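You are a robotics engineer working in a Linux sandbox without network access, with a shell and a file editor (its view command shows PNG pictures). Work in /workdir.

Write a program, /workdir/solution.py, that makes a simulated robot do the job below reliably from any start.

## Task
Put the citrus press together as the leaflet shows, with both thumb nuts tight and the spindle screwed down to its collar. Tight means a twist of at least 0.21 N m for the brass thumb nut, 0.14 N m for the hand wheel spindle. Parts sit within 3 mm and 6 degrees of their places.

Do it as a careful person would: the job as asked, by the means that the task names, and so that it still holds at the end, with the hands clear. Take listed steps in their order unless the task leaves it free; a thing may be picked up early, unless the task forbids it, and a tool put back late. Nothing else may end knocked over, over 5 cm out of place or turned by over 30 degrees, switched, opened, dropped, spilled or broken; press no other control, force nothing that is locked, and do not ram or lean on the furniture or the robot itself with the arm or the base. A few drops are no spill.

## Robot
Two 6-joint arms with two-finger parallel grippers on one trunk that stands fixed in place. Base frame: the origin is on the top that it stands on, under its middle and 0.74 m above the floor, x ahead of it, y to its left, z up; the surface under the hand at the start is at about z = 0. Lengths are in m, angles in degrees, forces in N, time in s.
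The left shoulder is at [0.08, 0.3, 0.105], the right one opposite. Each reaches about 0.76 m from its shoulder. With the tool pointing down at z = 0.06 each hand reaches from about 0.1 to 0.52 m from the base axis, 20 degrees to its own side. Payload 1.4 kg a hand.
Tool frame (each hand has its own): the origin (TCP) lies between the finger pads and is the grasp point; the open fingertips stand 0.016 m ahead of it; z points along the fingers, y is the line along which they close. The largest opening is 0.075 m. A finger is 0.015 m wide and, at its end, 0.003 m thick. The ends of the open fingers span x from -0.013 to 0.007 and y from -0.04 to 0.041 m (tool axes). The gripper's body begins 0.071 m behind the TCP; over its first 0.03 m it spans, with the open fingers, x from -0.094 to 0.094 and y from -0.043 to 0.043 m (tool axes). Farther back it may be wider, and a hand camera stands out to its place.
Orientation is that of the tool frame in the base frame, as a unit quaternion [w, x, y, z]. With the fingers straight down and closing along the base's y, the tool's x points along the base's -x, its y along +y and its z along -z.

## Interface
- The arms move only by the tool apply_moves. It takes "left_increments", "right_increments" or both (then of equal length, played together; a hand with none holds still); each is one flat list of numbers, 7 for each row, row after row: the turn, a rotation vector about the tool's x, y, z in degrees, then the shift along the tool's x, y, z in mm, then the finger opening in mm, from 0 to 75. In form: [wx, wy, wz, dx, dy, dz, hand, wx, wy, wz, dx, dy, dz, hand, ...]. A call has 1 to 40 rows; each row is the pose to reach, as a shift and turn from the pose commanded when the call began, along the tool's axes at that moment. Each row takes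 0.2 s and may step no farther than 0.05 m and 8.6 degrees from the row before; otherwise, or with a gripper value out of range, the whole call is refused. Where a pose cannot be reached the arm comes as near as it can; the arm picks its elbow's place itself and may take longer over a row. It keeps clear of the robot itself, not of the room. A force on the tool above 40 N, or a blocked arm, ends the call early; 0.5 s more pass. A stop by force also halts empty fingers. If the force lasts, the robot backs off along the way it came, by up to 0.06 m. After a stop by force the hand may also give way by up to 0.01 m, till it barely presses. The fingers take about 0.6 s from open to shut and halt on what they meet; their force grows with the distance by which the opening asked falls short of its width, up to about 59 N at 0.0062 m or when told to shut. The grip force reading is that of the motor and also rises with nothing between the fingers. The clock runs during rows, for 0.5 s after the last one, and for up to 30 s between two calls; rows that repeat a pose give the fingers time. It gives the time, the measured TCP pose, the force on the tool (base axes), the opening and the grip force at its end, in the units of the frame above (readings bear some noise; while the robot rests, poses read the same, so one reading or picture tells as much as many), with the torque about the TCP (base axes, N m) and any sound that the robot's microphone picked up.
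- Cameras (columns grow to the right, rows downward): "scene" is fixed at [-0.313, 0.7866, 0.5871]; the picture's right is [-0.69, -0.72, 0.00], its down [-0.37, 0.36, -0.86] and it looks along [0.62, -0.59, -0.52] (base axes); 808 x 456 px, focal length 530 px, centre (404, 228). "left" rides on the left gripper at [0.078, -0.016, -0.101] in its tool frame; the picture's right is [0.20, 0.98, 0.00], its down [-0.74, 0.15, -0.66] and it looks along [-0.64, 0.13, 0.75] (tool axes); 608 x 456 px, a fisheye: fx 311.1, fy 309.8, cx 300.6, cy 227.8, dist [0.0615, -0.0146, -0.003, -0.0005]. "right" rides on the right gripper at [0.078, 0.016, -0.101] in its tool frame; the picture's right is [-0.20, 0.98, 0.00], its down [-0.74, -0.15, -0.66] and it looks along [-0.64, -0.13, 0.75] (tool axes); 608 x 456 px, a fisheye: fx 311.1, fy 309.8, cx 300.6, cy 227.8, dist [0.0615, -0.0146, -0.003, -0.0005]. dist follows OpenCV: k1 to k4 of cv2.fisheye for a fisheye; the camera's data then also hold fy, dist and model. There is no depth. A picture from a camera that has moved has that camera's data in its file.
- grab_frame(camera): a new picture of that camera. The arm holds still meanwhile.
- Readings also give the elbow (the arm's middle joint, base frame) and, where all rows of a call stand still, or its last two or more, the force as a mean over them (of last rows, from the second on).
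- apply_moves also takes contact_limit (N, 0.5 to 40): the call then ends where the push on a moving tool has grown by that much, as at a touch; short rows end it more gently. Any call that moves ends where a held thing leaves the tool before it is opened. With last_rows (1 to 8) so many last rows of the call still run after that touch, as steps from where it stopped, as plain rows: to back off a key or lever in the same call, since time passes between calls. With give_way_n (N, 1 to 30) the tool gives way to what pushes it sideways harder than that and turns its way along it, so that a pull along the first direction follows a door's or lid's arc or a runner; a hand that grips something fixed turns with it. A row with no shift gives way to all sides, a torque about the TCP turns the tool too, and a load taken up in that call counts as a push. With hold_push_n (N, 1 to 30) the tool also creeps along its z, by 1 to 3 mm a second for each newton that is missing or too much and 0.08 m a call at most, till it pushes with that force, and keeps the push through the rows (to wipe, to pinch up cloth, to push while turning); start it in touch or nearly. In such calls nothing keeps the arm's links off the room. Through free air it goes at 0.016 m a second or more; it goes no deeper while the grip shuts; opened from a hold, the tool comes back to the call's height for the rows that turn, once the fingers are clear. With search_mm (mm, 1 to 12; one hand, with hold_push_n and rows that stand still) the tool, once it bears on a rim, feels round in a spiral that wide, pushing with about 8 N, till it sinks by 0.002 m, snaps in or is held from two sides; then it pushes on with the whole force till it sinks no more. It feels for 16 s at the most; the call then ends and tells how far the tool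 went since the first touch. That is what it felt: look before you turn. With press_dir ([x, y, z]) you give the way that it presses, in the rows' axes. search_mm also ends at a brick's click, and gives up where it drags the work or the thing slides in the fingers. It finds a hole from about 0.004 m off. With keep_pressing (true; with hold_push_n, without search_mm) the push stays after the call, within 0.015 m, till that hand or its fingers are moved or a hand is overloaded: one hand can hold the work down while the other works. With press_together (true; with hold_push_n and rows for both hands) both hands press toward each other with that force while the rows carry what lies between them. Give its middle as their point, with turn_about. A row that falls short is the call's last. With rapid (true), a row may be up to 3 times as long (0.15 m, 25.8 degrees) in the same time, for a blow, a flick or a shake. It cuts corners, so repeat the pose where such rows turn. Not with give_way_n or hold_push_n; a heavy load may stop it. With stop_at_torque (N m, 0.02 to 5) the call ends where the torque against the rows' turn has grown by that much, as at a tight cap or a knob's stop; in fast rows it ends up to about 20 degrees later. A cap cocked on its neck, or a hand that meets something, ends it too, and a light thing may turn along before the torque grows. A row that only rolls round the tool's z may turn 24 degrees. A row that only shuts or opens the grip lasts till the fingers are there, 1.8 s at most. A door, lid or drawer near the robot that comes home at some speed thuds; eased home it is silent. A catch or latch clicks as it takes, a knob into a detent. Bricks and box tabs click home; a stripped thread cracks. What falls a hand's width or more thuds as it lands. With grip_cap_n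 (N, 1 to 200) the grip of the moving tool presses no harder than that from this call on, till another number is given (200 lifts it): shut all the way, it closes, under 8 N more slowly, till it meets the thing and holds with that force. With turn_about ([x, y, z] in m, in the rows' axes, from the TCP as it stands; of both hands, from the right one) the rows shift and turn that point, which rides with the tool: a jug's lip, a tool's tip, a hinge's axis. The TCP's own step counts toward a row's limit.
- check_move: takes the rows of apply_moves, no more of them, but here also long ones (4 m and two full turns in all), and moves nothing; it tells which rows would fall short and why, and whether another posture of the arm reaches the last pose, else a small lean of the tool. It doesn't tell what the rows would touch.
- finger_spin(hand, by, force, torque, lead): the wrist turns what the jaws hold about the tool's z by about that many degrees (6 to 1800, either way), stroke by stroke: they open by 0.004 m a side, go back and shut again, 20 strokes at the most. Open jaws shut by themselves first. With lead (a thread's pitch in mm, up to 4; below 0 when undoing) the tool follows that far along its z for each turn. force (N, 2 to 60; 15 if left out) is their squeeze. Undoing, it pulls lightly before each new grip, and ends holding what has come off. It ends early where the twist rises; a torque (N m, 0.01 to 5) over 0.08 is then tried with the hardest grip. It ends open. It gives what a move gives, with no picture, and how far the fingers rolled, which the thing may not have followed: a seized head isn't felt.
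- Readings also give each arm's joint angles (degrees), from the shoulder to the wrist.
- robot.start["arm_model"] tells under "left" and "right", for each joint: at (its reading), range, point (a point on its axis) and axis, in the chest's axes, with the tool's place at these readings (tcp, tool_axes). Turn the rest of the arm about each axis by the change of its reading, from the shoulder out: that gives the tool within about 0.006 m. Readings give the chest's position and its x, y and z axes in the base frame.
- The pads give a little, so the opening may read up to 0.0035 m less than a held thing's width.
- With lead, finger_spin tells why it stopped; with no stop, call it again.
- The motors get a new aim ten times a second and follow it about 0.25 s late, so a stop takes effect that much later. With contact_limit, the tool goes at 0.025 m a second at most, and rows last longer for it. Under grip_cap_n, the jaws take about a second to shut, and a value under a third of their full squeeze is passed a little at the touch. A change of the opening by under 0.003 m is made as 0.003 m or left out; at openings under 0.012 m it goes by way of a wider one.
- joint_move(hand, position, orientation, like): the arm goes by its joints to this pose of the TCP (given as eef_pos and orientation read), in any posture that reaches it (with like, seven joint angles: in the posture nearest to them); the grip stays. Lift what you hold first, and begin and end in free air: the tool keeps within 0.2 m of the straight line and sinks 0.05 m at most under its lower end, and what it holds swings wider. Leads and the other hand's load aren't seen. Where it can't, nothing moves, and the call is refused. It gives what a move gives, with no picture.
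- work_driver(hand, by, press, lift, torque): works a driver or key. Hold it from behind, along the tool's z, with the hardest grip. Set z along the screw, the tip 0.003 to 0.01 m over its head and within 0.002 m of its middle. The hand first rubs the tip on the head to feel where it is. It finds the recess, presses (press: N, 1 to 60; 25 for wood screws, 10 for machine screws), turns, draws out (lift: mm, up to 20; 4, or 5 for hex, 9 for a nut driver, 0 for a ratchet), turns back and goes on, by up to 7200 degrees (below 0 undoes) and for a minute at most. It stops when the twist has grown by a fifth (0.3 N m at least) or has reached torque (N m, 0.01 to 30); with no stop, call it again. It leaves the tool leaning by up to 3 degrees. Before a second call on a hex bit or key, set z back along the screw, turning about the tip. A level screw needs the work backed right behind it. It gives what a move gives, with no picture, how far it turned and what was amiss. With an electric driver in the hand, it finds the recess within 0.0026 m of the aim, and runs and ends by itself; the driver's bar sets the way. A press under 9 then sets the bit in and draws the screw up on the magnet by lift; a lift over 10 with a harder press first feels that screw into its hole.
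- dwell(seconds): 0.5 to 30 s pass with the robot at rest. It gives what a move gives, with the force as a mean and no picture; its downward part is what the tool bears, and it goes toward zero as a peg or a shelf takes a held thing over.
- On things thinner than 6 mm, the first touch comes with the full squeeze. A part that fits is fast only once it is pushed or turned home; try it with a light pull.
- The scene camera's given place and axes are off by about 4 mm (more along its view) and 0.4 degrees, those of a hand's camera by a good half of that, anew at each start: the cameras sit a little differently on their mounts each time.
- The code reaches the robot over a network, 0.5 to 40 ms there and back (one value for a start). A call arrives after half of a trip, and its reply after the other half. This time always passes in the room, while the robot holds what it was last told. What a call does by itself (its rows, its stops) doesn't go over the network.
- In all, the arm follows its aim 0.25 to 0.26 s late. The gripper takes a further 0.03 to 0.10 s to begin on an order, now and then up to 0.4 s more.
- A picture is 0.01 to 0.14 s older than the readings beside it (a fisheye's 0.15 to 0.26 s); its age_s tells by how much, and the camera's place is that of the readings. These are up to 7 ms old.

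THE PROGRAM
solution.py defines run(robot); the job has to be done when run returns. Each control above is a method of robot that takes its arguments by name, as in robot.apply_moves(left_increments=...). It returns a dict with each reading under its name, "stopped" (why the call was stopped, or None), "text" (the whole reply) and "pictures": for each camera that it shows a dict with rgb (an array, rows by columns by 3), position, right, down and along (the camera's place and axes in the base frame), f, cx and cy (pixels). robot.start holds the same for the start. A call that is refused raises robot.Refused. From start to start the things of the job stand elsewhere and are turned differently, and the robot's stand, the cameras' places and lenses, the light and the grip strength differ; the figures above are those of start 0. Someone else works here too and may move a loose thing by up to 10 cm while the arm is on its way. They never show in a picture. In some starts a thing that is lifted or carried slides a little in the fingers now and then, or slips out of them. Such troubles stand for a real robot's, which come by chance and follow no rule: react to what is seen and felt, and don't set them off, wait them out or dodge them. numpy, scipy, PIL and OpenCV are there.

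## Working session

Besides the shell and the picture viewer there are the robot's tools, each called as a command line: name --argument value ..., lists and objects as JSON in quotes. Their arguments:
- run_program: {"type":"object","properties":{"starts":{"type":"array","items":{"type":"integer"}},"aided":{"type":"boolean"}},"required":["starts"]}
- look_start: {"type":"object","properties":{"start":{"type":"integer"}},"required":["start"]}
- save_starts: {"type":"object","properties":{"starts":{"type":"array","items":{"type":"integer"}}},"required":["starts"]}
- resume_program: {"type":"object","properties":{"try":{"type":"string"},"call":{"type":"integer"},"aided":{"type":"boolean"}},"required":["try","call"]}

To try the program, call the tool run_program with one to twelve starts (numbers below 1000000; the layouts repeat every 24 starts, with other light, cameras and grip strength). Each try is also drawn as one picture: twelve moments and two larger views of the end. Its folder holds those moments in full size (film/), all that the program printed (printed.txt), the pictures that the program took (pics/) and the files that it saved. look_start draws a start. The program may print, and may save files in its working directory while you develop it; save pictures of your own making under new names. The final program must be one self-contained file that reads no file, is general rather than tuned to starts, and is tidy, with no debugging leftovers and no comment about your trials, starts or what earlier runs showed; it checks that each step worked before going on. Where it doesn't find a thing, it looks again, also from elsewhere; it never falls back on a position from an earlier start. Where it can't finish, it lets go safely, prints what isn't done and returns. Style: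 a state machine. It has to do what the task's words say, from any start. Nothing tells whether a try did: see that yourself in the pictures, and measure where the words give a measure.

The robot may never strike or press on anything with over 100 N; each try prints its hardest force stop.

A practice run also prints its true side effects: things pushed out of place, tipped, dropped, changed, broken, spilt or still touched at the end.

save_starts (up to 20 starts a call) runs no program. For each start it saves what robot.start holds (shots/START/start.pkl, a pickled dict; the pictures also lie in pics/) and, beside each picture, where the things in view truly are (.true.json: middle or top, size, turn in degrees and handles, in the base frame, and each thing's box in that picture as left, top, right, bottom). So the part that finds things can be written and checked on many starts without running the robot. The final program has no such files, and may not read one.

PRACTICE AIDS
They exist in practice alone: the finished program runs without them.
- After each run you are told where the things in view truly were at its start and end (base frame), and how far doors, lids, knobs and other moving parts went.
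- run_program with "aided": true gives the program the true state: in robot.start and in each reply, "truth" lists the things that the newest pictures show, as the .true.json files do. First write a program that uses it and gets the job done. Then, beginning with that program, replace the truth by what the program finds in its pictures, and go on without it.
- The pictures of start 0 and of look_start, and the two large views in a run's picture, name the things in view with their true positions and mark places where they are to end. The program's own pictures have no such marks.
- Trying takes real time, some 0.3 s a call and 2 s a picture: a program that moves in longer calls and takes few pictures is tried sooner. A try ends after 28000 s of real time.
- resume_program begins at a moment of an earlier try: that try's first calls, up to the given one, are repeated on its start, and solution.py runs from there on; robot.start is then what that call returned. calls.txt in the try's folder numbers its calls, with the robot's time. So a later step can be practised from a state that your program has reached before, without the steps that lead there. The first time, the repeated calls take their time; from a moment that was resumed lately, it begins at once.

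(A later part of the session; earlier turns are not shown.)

```bash
cd /workdir; cat src/50_scene.py
```

```text
# ---------------------------------------------------------------------------------------------
# The scene: where everything is, and how well that is known
# ---------------------------------------------------------------------------------------------
@dataclass(eq=False)
class Thing:
    """A part. Its pose is relative to its holder: the table (None), an arm's tool or another thing."""
    kind: Kind
    slot: slice
    pose: np.ndarray = None
    holder: object = None
    fitted: bool = False  # it has its place in the press
    dropped: bool = False  # it may lie any way up
    agreement: float = 0.0  # how well its outline met the picture when it was last found

    @property
    def name(self):
        return self.kind.name

    def world(self):
        if self.holder is None:
            return self.pose
        return (self.holder.tool() if isinstance(self.holder, Arm) else self.holder.world()) @ self.pose


@dataclass
class Sighting:
    """What one picture says on the twist of a thing against the camera."""
    twist: np.ndarray
    information: np.ndarray
    pull: np.ndarray
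    agreement: float
    count: int


FEW_POINTS = 14
SILL = 90.0  # a sill or the like may stand out of the wall by nearly this much


class Scene:
    def __init__(self, start):
        size = len(CALIBRATION)
        self.arms = [Arm('left', start, 0), Arm('right', start, size)]
        kinds = (BASE, LEAFLET, BOARD, YOKE, SIEVE, CONE, NUT, NUT, SLEEVE, SLEEVE, SPINDLE, CRADLE, FUNNEL, CUP, DOME)
        self.things = [Thing(kind, slice(2 * size + 6 * i, 2 * size + 6 * i + 6)) for i, kind in enumerate(kinds)]
        self.base = self.things[0]
        self.covariance = np.diag(np.r_[CALIBRATION_SPREAD, CALIBRATION_SPREAD, np.zeros(6 * len(kinds))] ** 2)
        self.last_read = {arm: arm.read for arm in self.arms}
        chest = 1000 * np.array(start['chest position'])
        foot = Shape(Lathe([(0, 0), (58, 0), (58, 8), (48, 8), (48, 150), (0, 150)]))
        mast = Shape(Lathe([(0, 0), (56, 0), (56, 110), (0, 110)]),
                     Block([(x + lean, y, z) for x in (-35, 35) for y in (-35, 35) for lean, z in ((0, 100), (-160, 700))]))
        self.fixtures = [(foot, arm.foot) for arm in self.arms] + [(mast, shift(*chest[:2]))]
        # Until the wall is found, it may stand anywhere beyond the room that the arms take up at the start.
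        normals = turn(Z, np.arange(0, 360, 15))[:, :3, X]
        taken = [(normals @ centres[0].T + radii).max(1) for centres, radii in (arm.balls(arm.q, OPEN) for arm in self.arms)]
        taken += [normals @ arm.foot[:3, 3] + 255 for arm in self.arms]
        self.walls, self.wall_found = np.c_[normals, np.max(taken, 0) + SILL], False

    def other(self, arm):
        return self.arms[arm is self.arms[0]]

    def all(self, kind):
        return [thing for thing in self.things if thing.kind is kind]

    def known(self):
        return [thing for thing in self.things if thing.pose is not None]

    def tall_things(self):
        return [thing for thing in self.known() if thing.kind is LEAFLET]

    # --- the filter ---

    def arm_slopes(self, arm, read, lag, camera=False):
        """How the tool or the camera moves (as a twist in the base frame) with the filter's state."""
        links = link_poses(arm.root, read + arm.joint_error(read, lag))
        slopes = np.zeros((6, len(self.covariance)))
        slopes[:, arm.slot] = np.hstack([joint_twists(links) * term for term in arm.error_terms(read, lag)]
                                        + [adjoint(arm.root @ shift(z=-105)), adjoint(links[-1] @ arm.mount) * camera])
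        return slopes

    def slopes(self, thing):
        """The same for a thing, or for whatever may hold one."""
        if thing is None:
            return np.zeros((6, len(self.covariance)))
        if isinstance(thing, Arm):
            return self.arm_slopes(thing, thing.read, thing.aim - thing.read)
        slopes = self.slopes(thing.holder)
        slopes[:, thing.slot] = adjoint(thing.world())
        return slopes

    def moved(self, arm, read):
        """The passing errors of an arm's joints are forgotten as the joints move."""
        change = np.abs(read - self.last_read[arm])
        self.last_read[arm] = read
        kept = np.exp(-change / 12 - 0.15 * np.tanh(change / 0.3))
        cells = np.arange(arm.slot.start, arm.slot.stop)[PASSING]
        arm.calibration[PASSING] *= kept
        self.covariance[cells] *= kept[:, None]
        self.covariance[:, cells] *= kept
        self.covariance[cells, cells] += (1 - kept ** 2) * CALIBRATION_SPREAD[PASSING] ** 2

    def put(self, thing, world, holder, spread, frame=None):
        """Take a thing to be at a pose from now on, forgetting what was known before."""
        thing.holder, thing.pose = holder, shift()
        thing.pose = inverse(thing.world()) @ world
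        self.covariance[thing.slot] = self.covariance[:, thing.slot] = 0
        self.loosen(thing, spread, frame)

    def loosen(self, thing, spread, frame=None):
        """Allow for a twist of that spread, in the given frame or else upright at the thing's middle."""
        world = thing.world()
        if frame is None:
            frame = shift(*carry(world, [thing.kind.shape.middle * [1, 1, 0.3]])[0])
        root = adjoint(inverse(world) @ frame) * spread
        self.covariance[thing.slot, thing.slot] += root @ root.T

    def doubt(self, thing, point, against):
        """Covariance (3 x 3, base frame) of a point of a thing against another thing or a tool."""
        lever = adjoint(shift(*-carry(thing.world(), [point])[0]))[3:]
        slopes = lever @ (self.slopes(thing) - self.slopes(against))
        return slopes @ self.covariance @ slopes.T

    def relative_slopes(self, view, thing):
        return adjoint(inverse(thing.world())) @ (self.slopes(thing) - self.arm_slopes(view.arm, view.read, view.lag, True))

    def absorb(self, slopes, information, pull):
        """The Kalman update for a measurement in information form."""
        shared = self.covariance @ slopes.T
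        gain = shared @ np.linalg.inv(np.eye(len(pull)) + information @ slopes @ shared)
        change = gain @ pull
        self.covariance -= gain @ information @ shared.T
        self.covariance = (self.covariance + self.covariance.T) / 2
        for arm in self.arms:
            arm.calibration += change[arm.slot]
        for thing in self.known():
            thing.pose = thing.pose @ twisted(change[thing.slot])

    # --- fitting outlines ---

    def hidden(self, view, points, things):
        eye, hidden = view.camera()[:3, 3], view.screened(points)
        for shape, pose in self.fixtures + [(thing.kind.shape, thing.world()) for thing in things]:
            hidden |= shape.hides(carry(inverse(pose), [eye])[0], carry(inverse(pose), points))
        return hidden

    def visible_edges(self, view, thing, world):
        """The edge points (in its own axes) that a thing at that pose would show in the view."""
        shape, relative = thing.kind.shape, inverse(view.camera()) @ world
        middle = carry(relative, [shape.middle])[0]
        if angle_between(middle, np.eye(3)[Z]) > 60 + np.degrees(shape.size / length(middle)) or length(middle) > 800:
            return np.zeros((2, 0, 3))
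        eye = inverse(relative)[:3, 3]
        points, directions = shape.edges(eye, np.clip(length(middle) / 75, max(1.5, shape.size / 45), 12))
        shown = view.lens.covers(view.lens.pixels(carry(relative, points))) & (length(np.cross(unit(points - eye), directions)) > 0.25)
        shown[shown] = ~shape.hides(eye, points[shown])
        others = [other for other in self.known() if other is not thing]
        shown[shown] = ~self.hidden(view, carry(world, points[shown]), others)
        return points[shown], directions[shown]

    def sight(self, view, thing):
        """Fit a thing's outline to a picture, within what is known of its pose. None if too little shows."""
        world = thing.world()
        relative = inverse(view.camera()) @ world
        points, directions = self.visible_edges(view, thing, world)
        if len(points) < FEW_POINTS:
            return None
        slopes = self.relative_slopes(view, thing)
        prior = slopes @ self.covariance @ slopes.T + 1e-6 * np.eye(6)
        outline, twist = Outline(view, relative, points, directions), np.zeros(6)
        doubt = outline.doubt(prior)
        if doubt > 1.5:
            twist = outline.search(prior)
        for spreads in ((2.5, 2, 1.5), (1.5, 1.2, 1), (1, 0.8, 0.7, 0.7))[0 if doubt > 8 else 1 if doubt > 1.5 else 2:]:
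            if twist.any():
                points, directions = self.visible_edges(view, thing, world @ twisted(twist))
                if len(points) < FEW_POINTS:
                    return None
                outline = Outline(view, relative @ twisted(twist), points, directions)
            outline.find_edges(round(2 * spreads[0]) + 2)
            start = twist
            for spread in spreads:
                information, pull = outline.match(twist - start, spread)
                pull = pull + information @ start
                twist = np.linalg.solve(information + np.linalg.inv(prior), pull)
        # The edges of one picture err together: by a shift, by their scale and by a slight turn.
        eye, middle = inverse(relative)[:3, 3], points.mean(0)
        pixel = length(middle - eye) / view.lens.focal[0]
        share = pixel / np.sqrt((length(points - middle) ** 2).mean())
        facing = Rotation.align_vectors([middle - eye], [[0, 0, 1]])[0].as_matrix()
        common = adjoint(pose_of(facing, middle)) * [15 * share, 15 * share, 6 * share, 0.15 * pixel, 0.15 * pixel,
                                                     0.25 * share * length(middle - eye)]
        weaken = np.linalg.inv(np.eye(6) + information @ common @ common.T)
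        return Sighting(twist, weaken @ information, weaken @ pull, outline.agreement.mean(), len(points))

    def measure(self, view, things=None):
        """Update the scene from a picture. Returns the sighting of each thing that should show in it."""
        self.moved(view.arm, view.read)
        sightings = {}
        for thing in self.known() if things is None else things:
            sighting = self.sight(view, thing)
            if sighting:
                sightings[thing] = sighting
                if sighting.agreement > thing.kind.agreement and thing.kind is not LEAFLET:
                    self.absorb(self.relative_slopes(view, thing), sighting.information, sighting.pull)
        self.moved(view.arm, view.arm.read)
        return sightings

    def refit(self, view, thing, spread, frame=None):
        """Measure a thing that may have shifted by a little, or else by up to about that spread.

        Returns whether it was found, or None if too little of it shows.
        """
        before, fits = self.state(), []
        for share in (0.1, 0.4, 1):
            self.loosen(thing, share * np.asarray(spread), frame)
            sighting = self.measure(view, [thing]).get(thing)
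            if sighting:
                fits.append((sighting.agreement - 0.06 * share, self.state()))
            self.restore(before)
            if not sighting or sighting.agreement > max(0.45, thing.agreement - 0.05):
                break
        if not fits:
            return None
        agreement, state = max(fits, key=lambda fit: fit[0])
        if agreement < thing.kind.agreement:
            return False
        self.restore(state)
        thing.agreement = agreement
        return True

    # --- finding things ---

    def state(self):
        return (self.covariance.copy(), dict(self.last_read), [arm.calibration.copy() for arm in self.arms],
                [(thing.pose, thing.holder) for thing in self.things])

    def restore(self, state):
        covariance, last_read, calibrations, poses = state
        self.covariance, self.last_read = covariance.copy(), dict(last_read)
        for arm, calibration in zip(self.arms, calibrations):
            arm.calibration = calibration.copy()
        for thing, (pose, holder) in zip(self.things, poses):
            thing.pose, thing.holder = pose, holder

    def best_views(self, views, thing, count):
        """The views that show the most of a thing from the nearest."""
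        world, worth = thing.world(), []
        for view in views:
            points, _ = self.visible_edges(view, thing, world)
            worth.append(len(points) / length(view.camera()[:3, 3] - world[:3, 3]) * (len(points) >= FEW_POINTS))
        return [views[i] for i in np.argsort(worth)[::-1][:count] if worth[i]]

    def try_out(self, thing, guesses, views, holder=None):
        """Fit a thing to several views from each guess (merit, pose, spread). Keep the best, if it is good."""
        before, best, best_score = self.state(), None, thing.kind.agreement
        for merit, pose, spread in guesses:
            self.put(thing, pose, holder, spread)
            chosen = self.best_views(views, thing, 4)
            for view in chosen[:2]:
                self.measure(view, [thing])
            scores = [sighting.agreement for view in chosen[::-1] for sighting in self.measure(view, [thing]).values()]
            score = np.sum(scores) / (len(scores) + 0.3) + 0.5 * (merit - 0.2)
            if score > best_score:
                best, best_score = self.state(), score
            self.restore(before)
        if best:
            self.restore(best)
            thing.agreement = best_score
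        return best is not None

    def free(self, xy):
        """Whether the middle of a further thing could be at these places on the table."""
        points = np.c_[xy, np.full(len(xy), 10)]
        taken = (points @ self.walls[:, :3].T > self.walls[:, 3] - 25).any(1) & self.wall_found
        taken |= np.min([length(points - arm.foot[:3, 3]) for arm in self.arms], 0) > 800
        for shape, pose in self.fixtures + [(thing.kind.shape, thing.world()) for thing in self.known()]:
            inside = carry(inverse(pose), points)
            taken |= ((inside > shape.low - [10, 10, 0]) & (inside < shape.high + 10)).all(1) & (shape.gap(inside) < 25)
        return ~taken

    def detect(self, thing, overhead):
        """Look for a thing on the table where nothing else is. Returns whether it was found."""
        thing.pose, thing.holder, guesses = None, None, []
        for rest in thing.kind.rests[:None if thing.dropped else 1]:
            spread = [0.02, 0.02, 3 if thing.kind.period else 0.02, 3, 3, 0.1] if rest[Z, Z] > 0.99 else [0.7, 0.7, 4, 3, 3, 0.4]
            guesses += [(merit, pose, spread) for merit, pose in overhead.candidates(thing.kind, rest, self.free)]
        guesses.sort(key=lambda guess: -guess[0])
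        guesses = [guess for guess in guesses[:4] if guess[0] > 0.6 * guesses[0][0]]
        return self.try_out(thing, guesses, overhead.views)

    def detect_base(self, views):
        """Find the base in a single picture, as the arms' pictures do not agree before it has calibrated them."""
        guesses = [(*guess, view) for view in views
                   for guess in Overhead(self, [view]).candidates(BASE, shift(), self.free, 1)]
        before = self.state()
        for _, pose, view in sorted(guesses, key=lambda guess: -guess[0])[:3]:
            self.put(self.base, pose, None, [0.02, 0.02, 20, 100, 100, 0.1])
            ray = unit(carry(inverse(pose), [view.camera()[:3, 3]])[0])
            information = np.diag([0, 0, 1, 1, 1, 1]) / 25 - np.outer(np.r_[0, 0, 0, ray], np.r_[0, 0, 0, ray]) / 25
            self.absorb(self.relative_slopes(view, self.base), information, np.zeros(6))
            sighting = self.measure(view).get(self.base)
            if sighting and sighting.agreement > BASE.agreement + 0.1:
                self.calibrate([other for other in views if other is not view])
                return True
            self.restore(before)
        return False

    def detect_wall(self, overhead):
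        """The wall stands behind the leaflet, and along the table's edges."""
        leaflet, = self.all(LEAFLET)
        if not self.detect(leaflet, overhead):
            return False
        wall = overhead.straightest(leaflet.pose) @ shift(y=LEAFLET.shape.high[Y] + 10)
        self.walls, self.wall_found = np.array([[*wall[:3, Y], wall[:3, Y] @ wall[:3, 3]]]), True
        return True

    def calibrate(self, views):
        """Measure the base in the views, in each turn taking the one that leaves the least room for a mistake."""
        edges = {view: self.visible_edges(view, self.base, self.base.world()) for view in views}
        views = [view for view in views if len(edges[view][0]) > 5 * FEW_POINTS]

        def risk(view):
            slopes = self.relative_slopes(view, self.base)
            outline = Outline(view, inverse(view.camera()) @ self.base.world(), *edges[view])
            return (outline.doubt(slopes @ self.covariance @ slopes.T) + 2) / len(outline.pixels)

        while views:
            view = min(views, key=risk)
            views.remove(view)
            self.measure(view, [self.base])
```

```bash
cd /workdir; cat src/60_planner.py
```

```text
# ---------------------------------------------------------------------------------------------
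# Planning: clearance, routes, grasps and viewpoints
# ---------------------------------------------------------------------------------------------
ROOMY = 30.0  # more clearance than this is no better
# On its way a hand keeps clear of the height of what has not been found yet, or may have been moved.
TALLEST, SLEEVE_TOPS, CRUISE = 265.0, 100.0, 48.0
LIFT = 72.0  # a part is lifted and lowered straight by this much
SWING_ROOM = 12.0  # the fingers open this much wider to swing back round a threaded part
JOINT_COST = np.array([1.3, 1.3, 1.3, 0.8, 0.7, 0.6])
HIGH = np.array([0, -40, 93, 69, 0, 0], float)  # drawn in, above everything on the table


@dataclass(eq=False)
class Place:
    """A pose at which a part is taken or set down, and from how far above it goes straight there."""
    world: np.ndarray
    rise: float = LIFT
    threaded: bool = False


def ball_gaps(centres, radii, other_centres, other_radii):
    squares = (centres ** 2).sum(-1)[..., :, None] + (other_centres ** 2).sum(-1)[..., None, :]
    squares -= 2 * centres @ np.swapaxes(other_centres, -1, -2)
    return (np.sqrt(np.abs(squares)) - radii[:, None] - other_radii).min((-1, -2))


def gape(width):
    """How wide the fingers open round a part."""
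    return min(max(width + 9, 17), OPEN)


def load_balls(thing, pose):
    """Balls along the rims and flanks of a thing that lies at that pose in the tool."""
    points, _ = thing.kind.shape.edges(np.array([500.0, 0, 0]), 11)
    points = points[np.unique(np.round(points / 9), axis=0, return_index=True)[1]]
    return np.c_[carry(pose, points), np.full(len(points), 2)]


class Planner:
    def __init__(self, scene):
        self.scene, self.floor = scene, TALLEST

    def clearance(self, arm, q, opening, load=(), ignore=(), floor=None, alone=False):
        """The least gap (mm) that the arm has in each posture.

        With a floor, the hand has to keep above that height; without, the fingertips and the load
        may go down to the table. With `alone` the other arm is left out.
        """
        centres, radii = arm.balls(np.nan_to_num(q), opening, load)
        count, fingers = len(load), 2 * len(FINGER_BALLS)
        hand = count + fingers + len(arm.hand_balls)
        gaps = centres[..., 2] - radii - (floor or 0)
        gaps[:, -len(LINK_BALLS[1]):] = ROOMY
        if floor is None:
            gaps[:, :count] = ROOMY
            gaps[:, count:count + fingers] += np.tile(np.clip(FINGER_BALLS[:, 2] + 25, 0, ROOMY), 2)
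        to_wall = (self.scene.walls[:, 3] - centres @ self.scene.walls[:, :3].T).min(-1) - radii
        gaps = np.minimum(gaps, np.minimum(to_wall, 6 + 14 * to_wall / SILL))
        things = [thing for thing in self.scene.known() if thing not in ignore and thing.holder is not arm]
        for index, (shape, pose) in enumerate(self.scene.fixtures + [(thing.kind.shape, thing.world()) for thing in things]):
            near = length(centres - carry(pose, [shape.middle])[0]) < shape.size + radii + ROOMY
            if index < len(self.scene.fixtures):
                near[:, -len(LINK_BALLS[1]):] = False
            if near.any():
                gap = shape.gap(carry(inverse(pose), centres[near])) - np.broadcast_to(radii, near.shape)[near]
                gaps[near] = np.minimum(gaps[near], np.where(gap < 45 - radii[near.nonzero()[1]], gap, ROOMY))
        upper = slice(-len(LINK_BALLS[1]) - 2, None)
        least = np.minimum(gaps.min(1), ball_gaps(centres[:, :hand], radii[:hand], centres[:, upper], radii[upper]))
        if not alone:
            other = self.scene.other(arm)
            other_centres, other_radii = other.balls(other.q, other.opening)
            least = np.minimum(least, ball_gaps(centres, radii, other_centres[0], other_radii) - 10)
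        return np.where(np.atleast_1d(arm.leeway(q)) > 0, np.minimum(least, ROOMY), -ROOMY)

    def route(self, arm, goal):
        """Postures that lead to the goal on straight joint moves: a lazily checked road map."""
        load = load_balls(arm.load, arm.load.pose) if arm.load else ()
        ends = np.array([np.clip(arm.q, *(arm.limits + arm.calibration[ZERO, None] + [3, -3]).T), goal])

        def room(q):
            return self.clearance(arm, q, arm.opening, load, floor=self.floor)

        end_room = room(ends)

        def passable(a, b):
            q = np.linspace(a, b, int(np.abs((b - a) * JOINT_COST).max() / 2) + 2)
            from_ends = np.abs((q[:, None] - ends) * JOINT_COST).max(2)
            return (room(q) >= np.minimum((end_room - 2 + np.maximum(from_ends - 4, 0) / 2).min(1), 20)).all()

        if passable(*ends):
            return [goal]
        high = np.array([HIGH + [end[0], 0, 0, 0, 0, 0] for end in ends])
        nodes = [ends] + [ends + share * (high - ends) for share in (0.25, 0.5, 1)]
        nodes += [arm.solve(shift(z=rise) @ arm.tool(ends)) for rise in (40, 90, 150)]
        nodes += [ends - [0, back, 0, 0, 0, 0] for back in (12, 25)]
        for count in (30, 100, 200):
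            between = RANDOM.uniform(size=(count, 1))
            lifted = RANDOM.uniform(size=(count, 1))
            nodes.append((1 - lifted) * (ends[0] + between * (ends[1] - ends[0])) + lifted * (high[0] + between * (high[1] - high[0]))
                         + RANDOM.normal(size=(count, 6)) * np.sqrt(count) * [1.5, 2, 2, 2, 2, 3])
            stops = np.vstack(nodes)
            stops = np.vstack([ends, stops[2:][room(stops[2:]) > 15]])
            cost = length((stops[:, None] - stops) * JOINT_COST) + 15
            checked = set()
            for _ in range(150):
                distance, before = dijkstra(cost, indices=1, return_predecessors=True)
                if distance[0] > 5000:
                    break
                path = [0]
                while path[-1] != 1:
                    path.append(before[path[-1]])
                for a, b in zip(path, path[1:]):
                    if (a, b) not in checked and not passable(stops[a], stops[b]):
                        cost[a, b] = cost[b, a] = 1e4
                        break
                    checked.add((a, b))
                else:
                    return list(stops[path[1:]])
        raise Setback(f'the {arm.name} arm finds no free way')

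    def viewpoint(self, arm, points, distances=(150, 260), avoid=(), elevations=(25, 85), subjects=(), unlike=()):
        """A posture from which the arm's camera sees the points well, across the directions to avoid."""
        scene, middle, count = self.scene, np.mean(points, 0), 1500
        distance = RANDOM.uniform(*distances, count)
        toward = heading(middle - arm.foot[:3, 3]) + RANDOM.uniform(-110, 110, count)
        sight = pointing(toward, 90 - RANDOM.uniform(*elevations, count))
        ahead = turn(Y, RANDOM.uniform(10, 34, count)) @ turn(X, RANDOM.uniform(-18, 18, count))
        tools = sight @ turn(Z, RANDOM.uniform(-40, 40, count)) @ ahead
        eyes = middle - distance[:, None] * sight[:, :3, Z]
        tools[:, :3, 3] = eyes - tools[:, :3, :3] @ arm.mount[:3, 3]
        q = arm.solve(tools)
        worth = -distance / 150 - length(np.nan_to_num(q - arm.q) * JOINT_COST) / 300
        for direction in avoid:
            worth += 2 * np.minimum(length(np.cross(sight[:, :3, Z], unit(direction))), 0.85)
        if len(unlike):
            worth += length(np.nan_to_num(q[:, None] - unlike)).min(1) / 20
        chosen = np.flatnonzero(arm.leeway(q) > 4)
        chosen = chosen[np.argsort(-worth[chosen])[:250]]
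        if len(chosen):
            chosen = chosen[self.clearance(arm, q[chosen], arm.opening, floor=self.floor) > 18][:40]
        screens = [thing for thing in scene.known() if thing not in subjects]
        for index in chosen:
            view = View(arm, scene.other(arm), q=q[index])
            shown = view.lens.covers(view.lens.pixels(carry(inverse(view.camera()), points)))
            hidden = (~shown | scene.hidden(view, points, screens)).mean()
            worth[index] -= 4 * hidden + 10 * (hidden > 0.7)
        chosen = chosen[worth[chosen] > -8]
        return q[chosen[worth[chosen].argmax()]] if len(chosen) else None

    def sight_lines(self, view, points):
        """How well a view shows each of some points on the table."""
        camera = view.camera()
        worth = sight_worth(view.lens, camera, points)
        shown = worth > 0
        worth[shown] *= ~self.scene.hidden(view, points[shown], self.scene.known())
        return worth

    def vantage(self, arm, points, wanted):
        """The posture that shows the most of the wanted points on the table."""
        q = RANDOM.uniform((-125, -55, 25, 10, -75, -112), (125, 50, 135, 85, 75, 112), (6000, 6))
        q = q[(arm.leeway(q) > 4) & (arm.tool(q)[:, Z, 3] > self.floor + 30)][:2500]
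        q = q[self.clearance(arm, q, arm.opening, floor=self.floor) > 20][:250]
        if not len(q):
            return None
        some = RANDOM.choice(len(points), 250, p=wanted / wanted.sum())
        cameras = arm.tool(q) @ arm.mount
        worth = sight_worth(arm.lens, cameras, points[some])
        shown, inside = worth > 0, carry(inverse(cameras), points[some])
        for shape, pose in hand_shapes(inverse(arm.mount), arm.opening):
            worth[shown] *= ~shape.hides(np.linalg.inv(pose)[:3, 3], carry(np.linalg.inv(pose), inside[shown]))
        effort = 1 + length((q - arm.q) * JOINT_COST) / 500
        best = np.argsort(-worth.sum(1) / effort)[:10]
        gains = np.array([self.sight_lines(View(arm, self.scene.other(arm), q=q[i]), points) @ wanted for i in best])
        return q[best[(gains / effort[best]).argmax()]]

    # --- taking and placing ---

    def ease(self, arm, tools, rise, opening, thing):
        """How easily the arm can work at each tool pose, and straight above it; below zero if it cannot."""
        heights = np.linspace(0, rise, int(rise / 35) + 2)
        q = arm.solve(shift(z=heights[:, None]) @ tools)
        leeway = arm.leeway(q).min(0)
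        room, reachable = np.zeros(len(tools)), leeway > 1
        if reachable.any():
            gaps = self.clearance(arm, q[:, reachable].reshape(-1, 6), opening, ignore=[thing], alone=True)
            room[reachable] = gaps.reshape(len(heights), -1).min(0)
        return np.where(reachable & (room > 1.5), 10 + 14 * np.tanh(room / 12) + 7 * np.tanh(leeway / 6), -1)

    def lane(self, arm, tool, opening, thing=None, hold=None):
        """Tool poses on a straight way from a tight place to a roomy one; None if there is none."""
        load = load_balls(thing, inverse(hold)) if thing else ()
        ways = np.vstack([pointing(np.arange(0, 360, 15), tilt)[:, :3, Z] for tilt in (90, 125)] + [(0, 0, 1)])
        ways = np.vstack([ways, tool[:3, X], -tool[:3, X], -tool[:3, Z]])
        ways = ways[ways[:, Z] > -0.3]

        def room(tools):
            return self.clearance(arm, arm.solve(tools), opening, load, [thing], self.floor, alone=True)

        first = room(tool[None])[0]
        least = np.full(len(ways), ROOMY)
        for distance in np.arange(0, 200, 12):
            tools = pose_of(np.eye(3), distance * ways) @ tool
            gaps = room(tools)
            least = np.minimum(least, gaps if distance else ROOMY)
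            if (gaps[least >= least.max() - 3] > 19).any():
                return [tools[np.argmax(np.where(gaps > 19, least + gaps / 100, -ROOMY))]] if distance else []
            keep = least > min(first - 1.5, 4)
            ways, least = ways[keep], least[keep]
            if not len(ways):
                break
        return None

    def options(self, arm, thing, world, rise, holds):
        """For each hold the tool poses (by the part's turns) that have the part at `world`, and their ease."""
        tools = world @ thing.kind.turns() @ np.array([hold.tool for hold in holds])[:, None]
        ease = np.full(tools.shape[:2], -1.0)
        for width in {hold.width for hold in holds}:
            some = [hold.width == width for hold in holds]
            ease[some] = self.ease(arm, tools[some].reshape(-1, 4, 4), rise, gape(width), thing).reshape(sum(some), -1)
        slant = np.degrees(np.arcsin(np.abs(tools[..., Z, Y])))
        return tools, np.where(ease > 0, ease - slant / 2, ease)

    def swings(self, arm, thing, seat, rise, holds):
        """As `options`, but with how many degrees the hand can swing the part clockwise from each pose."""
        holds = [Hold(hold.tool, hold.width + SWING_ROOM, 0) for hold in holds]
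        tools, ease = self.options(arm, thing, seat, rise, holds)
        free = (ease > 0) & (self.options(arm, thing, shift(z=6) @ seat, 0, holds)[1] > 21)
        runs = np.cumprod([np.roll(free, steps, 1) for steps in range(22)], 0).sum(0)
        return tools, 7.5 * (runs - 1)

    def placings(self, arm, thing, goal, holds):
        """The options at a goal; on a thread, the easier the farther the hand can swing."""
        if not goal.threaded:
            return self.options(arm, thing, goal.world, goal.rise, holds)
        tools, spans = self.swings(arm, thing, goal.world, goal.rise, holds)
        return tools, np.where(spans > 20, 14 + np.minimum(spans, 100) / 7 + spans / 200, -1)

    def access(self, arm, thing, hold, tools, ease, rise):
        """The best of the tool poses for a hold that has a lane: its index and the lane, or None."""
        for index in np.argsort(-ease)[:6]:
            if ease[index] > 0:
                lane = self.lane(arm, shift(z=rise) @ tools[index], gape(hold.width), thing, hold.tool)
                if lane is not None:
                    return index, lane
        return None

    def transfer(self, thing, start, goal, shunned=()):
        """The best arm and hold to take a thing from one place to another, with their worth; or None."""
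        holds, choices = thing.kind.holds, []
        for arm in self.scene.arms:
            taking = self.options(arm, thing, start.world, start.rise, holds)
            able = np.flatnonzero(taking[1].max(1) > 0)
            if len(able):
                for i, tools, ease in zip(able, *self.placings(arm, thing, goal, [holds[i] for i in able])):
                    worth = min(taking[1][i].max(), ease.max()) + 0.3 * ease.max() - holds[i].drawback
                    if ease.max() > 0:
                        worth -= 3 * shunned.count((arm, holds[i]))
                        choices.append((worth, arm, holds[i], (taking[0][i], taking[1][i], start.rise), (tools, ease, goal.rise)))
        for worth, arm, hold, *ends in sorted(choices, key=lambda choice: -choice[0])[:10]:
            if all(self.access(arm, thing, hold, *end) for end in ends):
                return worth, arm, hold
        return None

    def spots(self, thing):
        """Free places where a thing can be set down."""
        kind, (board,) = thing.kind, self.scene.all(BOARD)
        others = [other for other in self.scene.known() if other is not thing]
        solids = self.scene.fixtures + [(other.kind.shape, other.world()) for other in others]
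        points = load_balls(thing, shift())[:, :3]
        for _ in range(300):
            spot = shift(RANDOM.uniform(100, 520), RANDOM.uniform(-400, 400)) @ turn(Z, RANDOM.uniform(0, 360))
            spot = spot @ kind.rests[0]
            if min(shape.gap(carry(inverse(pose) @ spot, points)).min() for shape, pose in solids) > 22:
                yield Place(spot)
        if kind in PERCHES and board.pose is not None:
            yield from map(Place, board.world() @ PERCHES[kind] @ turn(Z, np.arange(25, 160, 13) if kind.period else [0]))

    def stopover(self, thing, start, goal):
        """The best spot by way of which a thing gets to its goal in two transfers, with its worth; or None."""
        found = []
        for spot in self.spots(thing):
            if len(found) >= 5 and max(option[0] for option in found) > 24:
                break
            second = self.transfer(thing, spot, goal)
            first = second and self.transfer(thing, start, spot)
            if first:
                found.append((min(first[0], second[0]), spot))
        return max(found, key=lambda option: option[0], default=None)

    def best_swing(self, thing, goal, shunned):
        """The arm, hold and turn from which a threaded part is turned best, and by how much; or None."""
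        holds, choices = thing.kind.holds, []
        for arm in self.scene.arms:
            for hold, tools, spans in zip(holds, *self.swings(arm, thing, goal.world, goal.rise, holds)):
                worth = spans.max() - 12 * hold.drawback - 30 * shunned.count((arm, hold))
                choices.append((worth, arm, hold, tools, spans))
        for _, arm, hold, tools, spans in sorted(choices, key=lambda choice: -choice[0])[:8]:
            if spans.max() > 20 and self.access(arm, thing, hold, tools, spans - spans.max() + 20, goal.rise):
                return arm, hold, tools, spans
        return None
```

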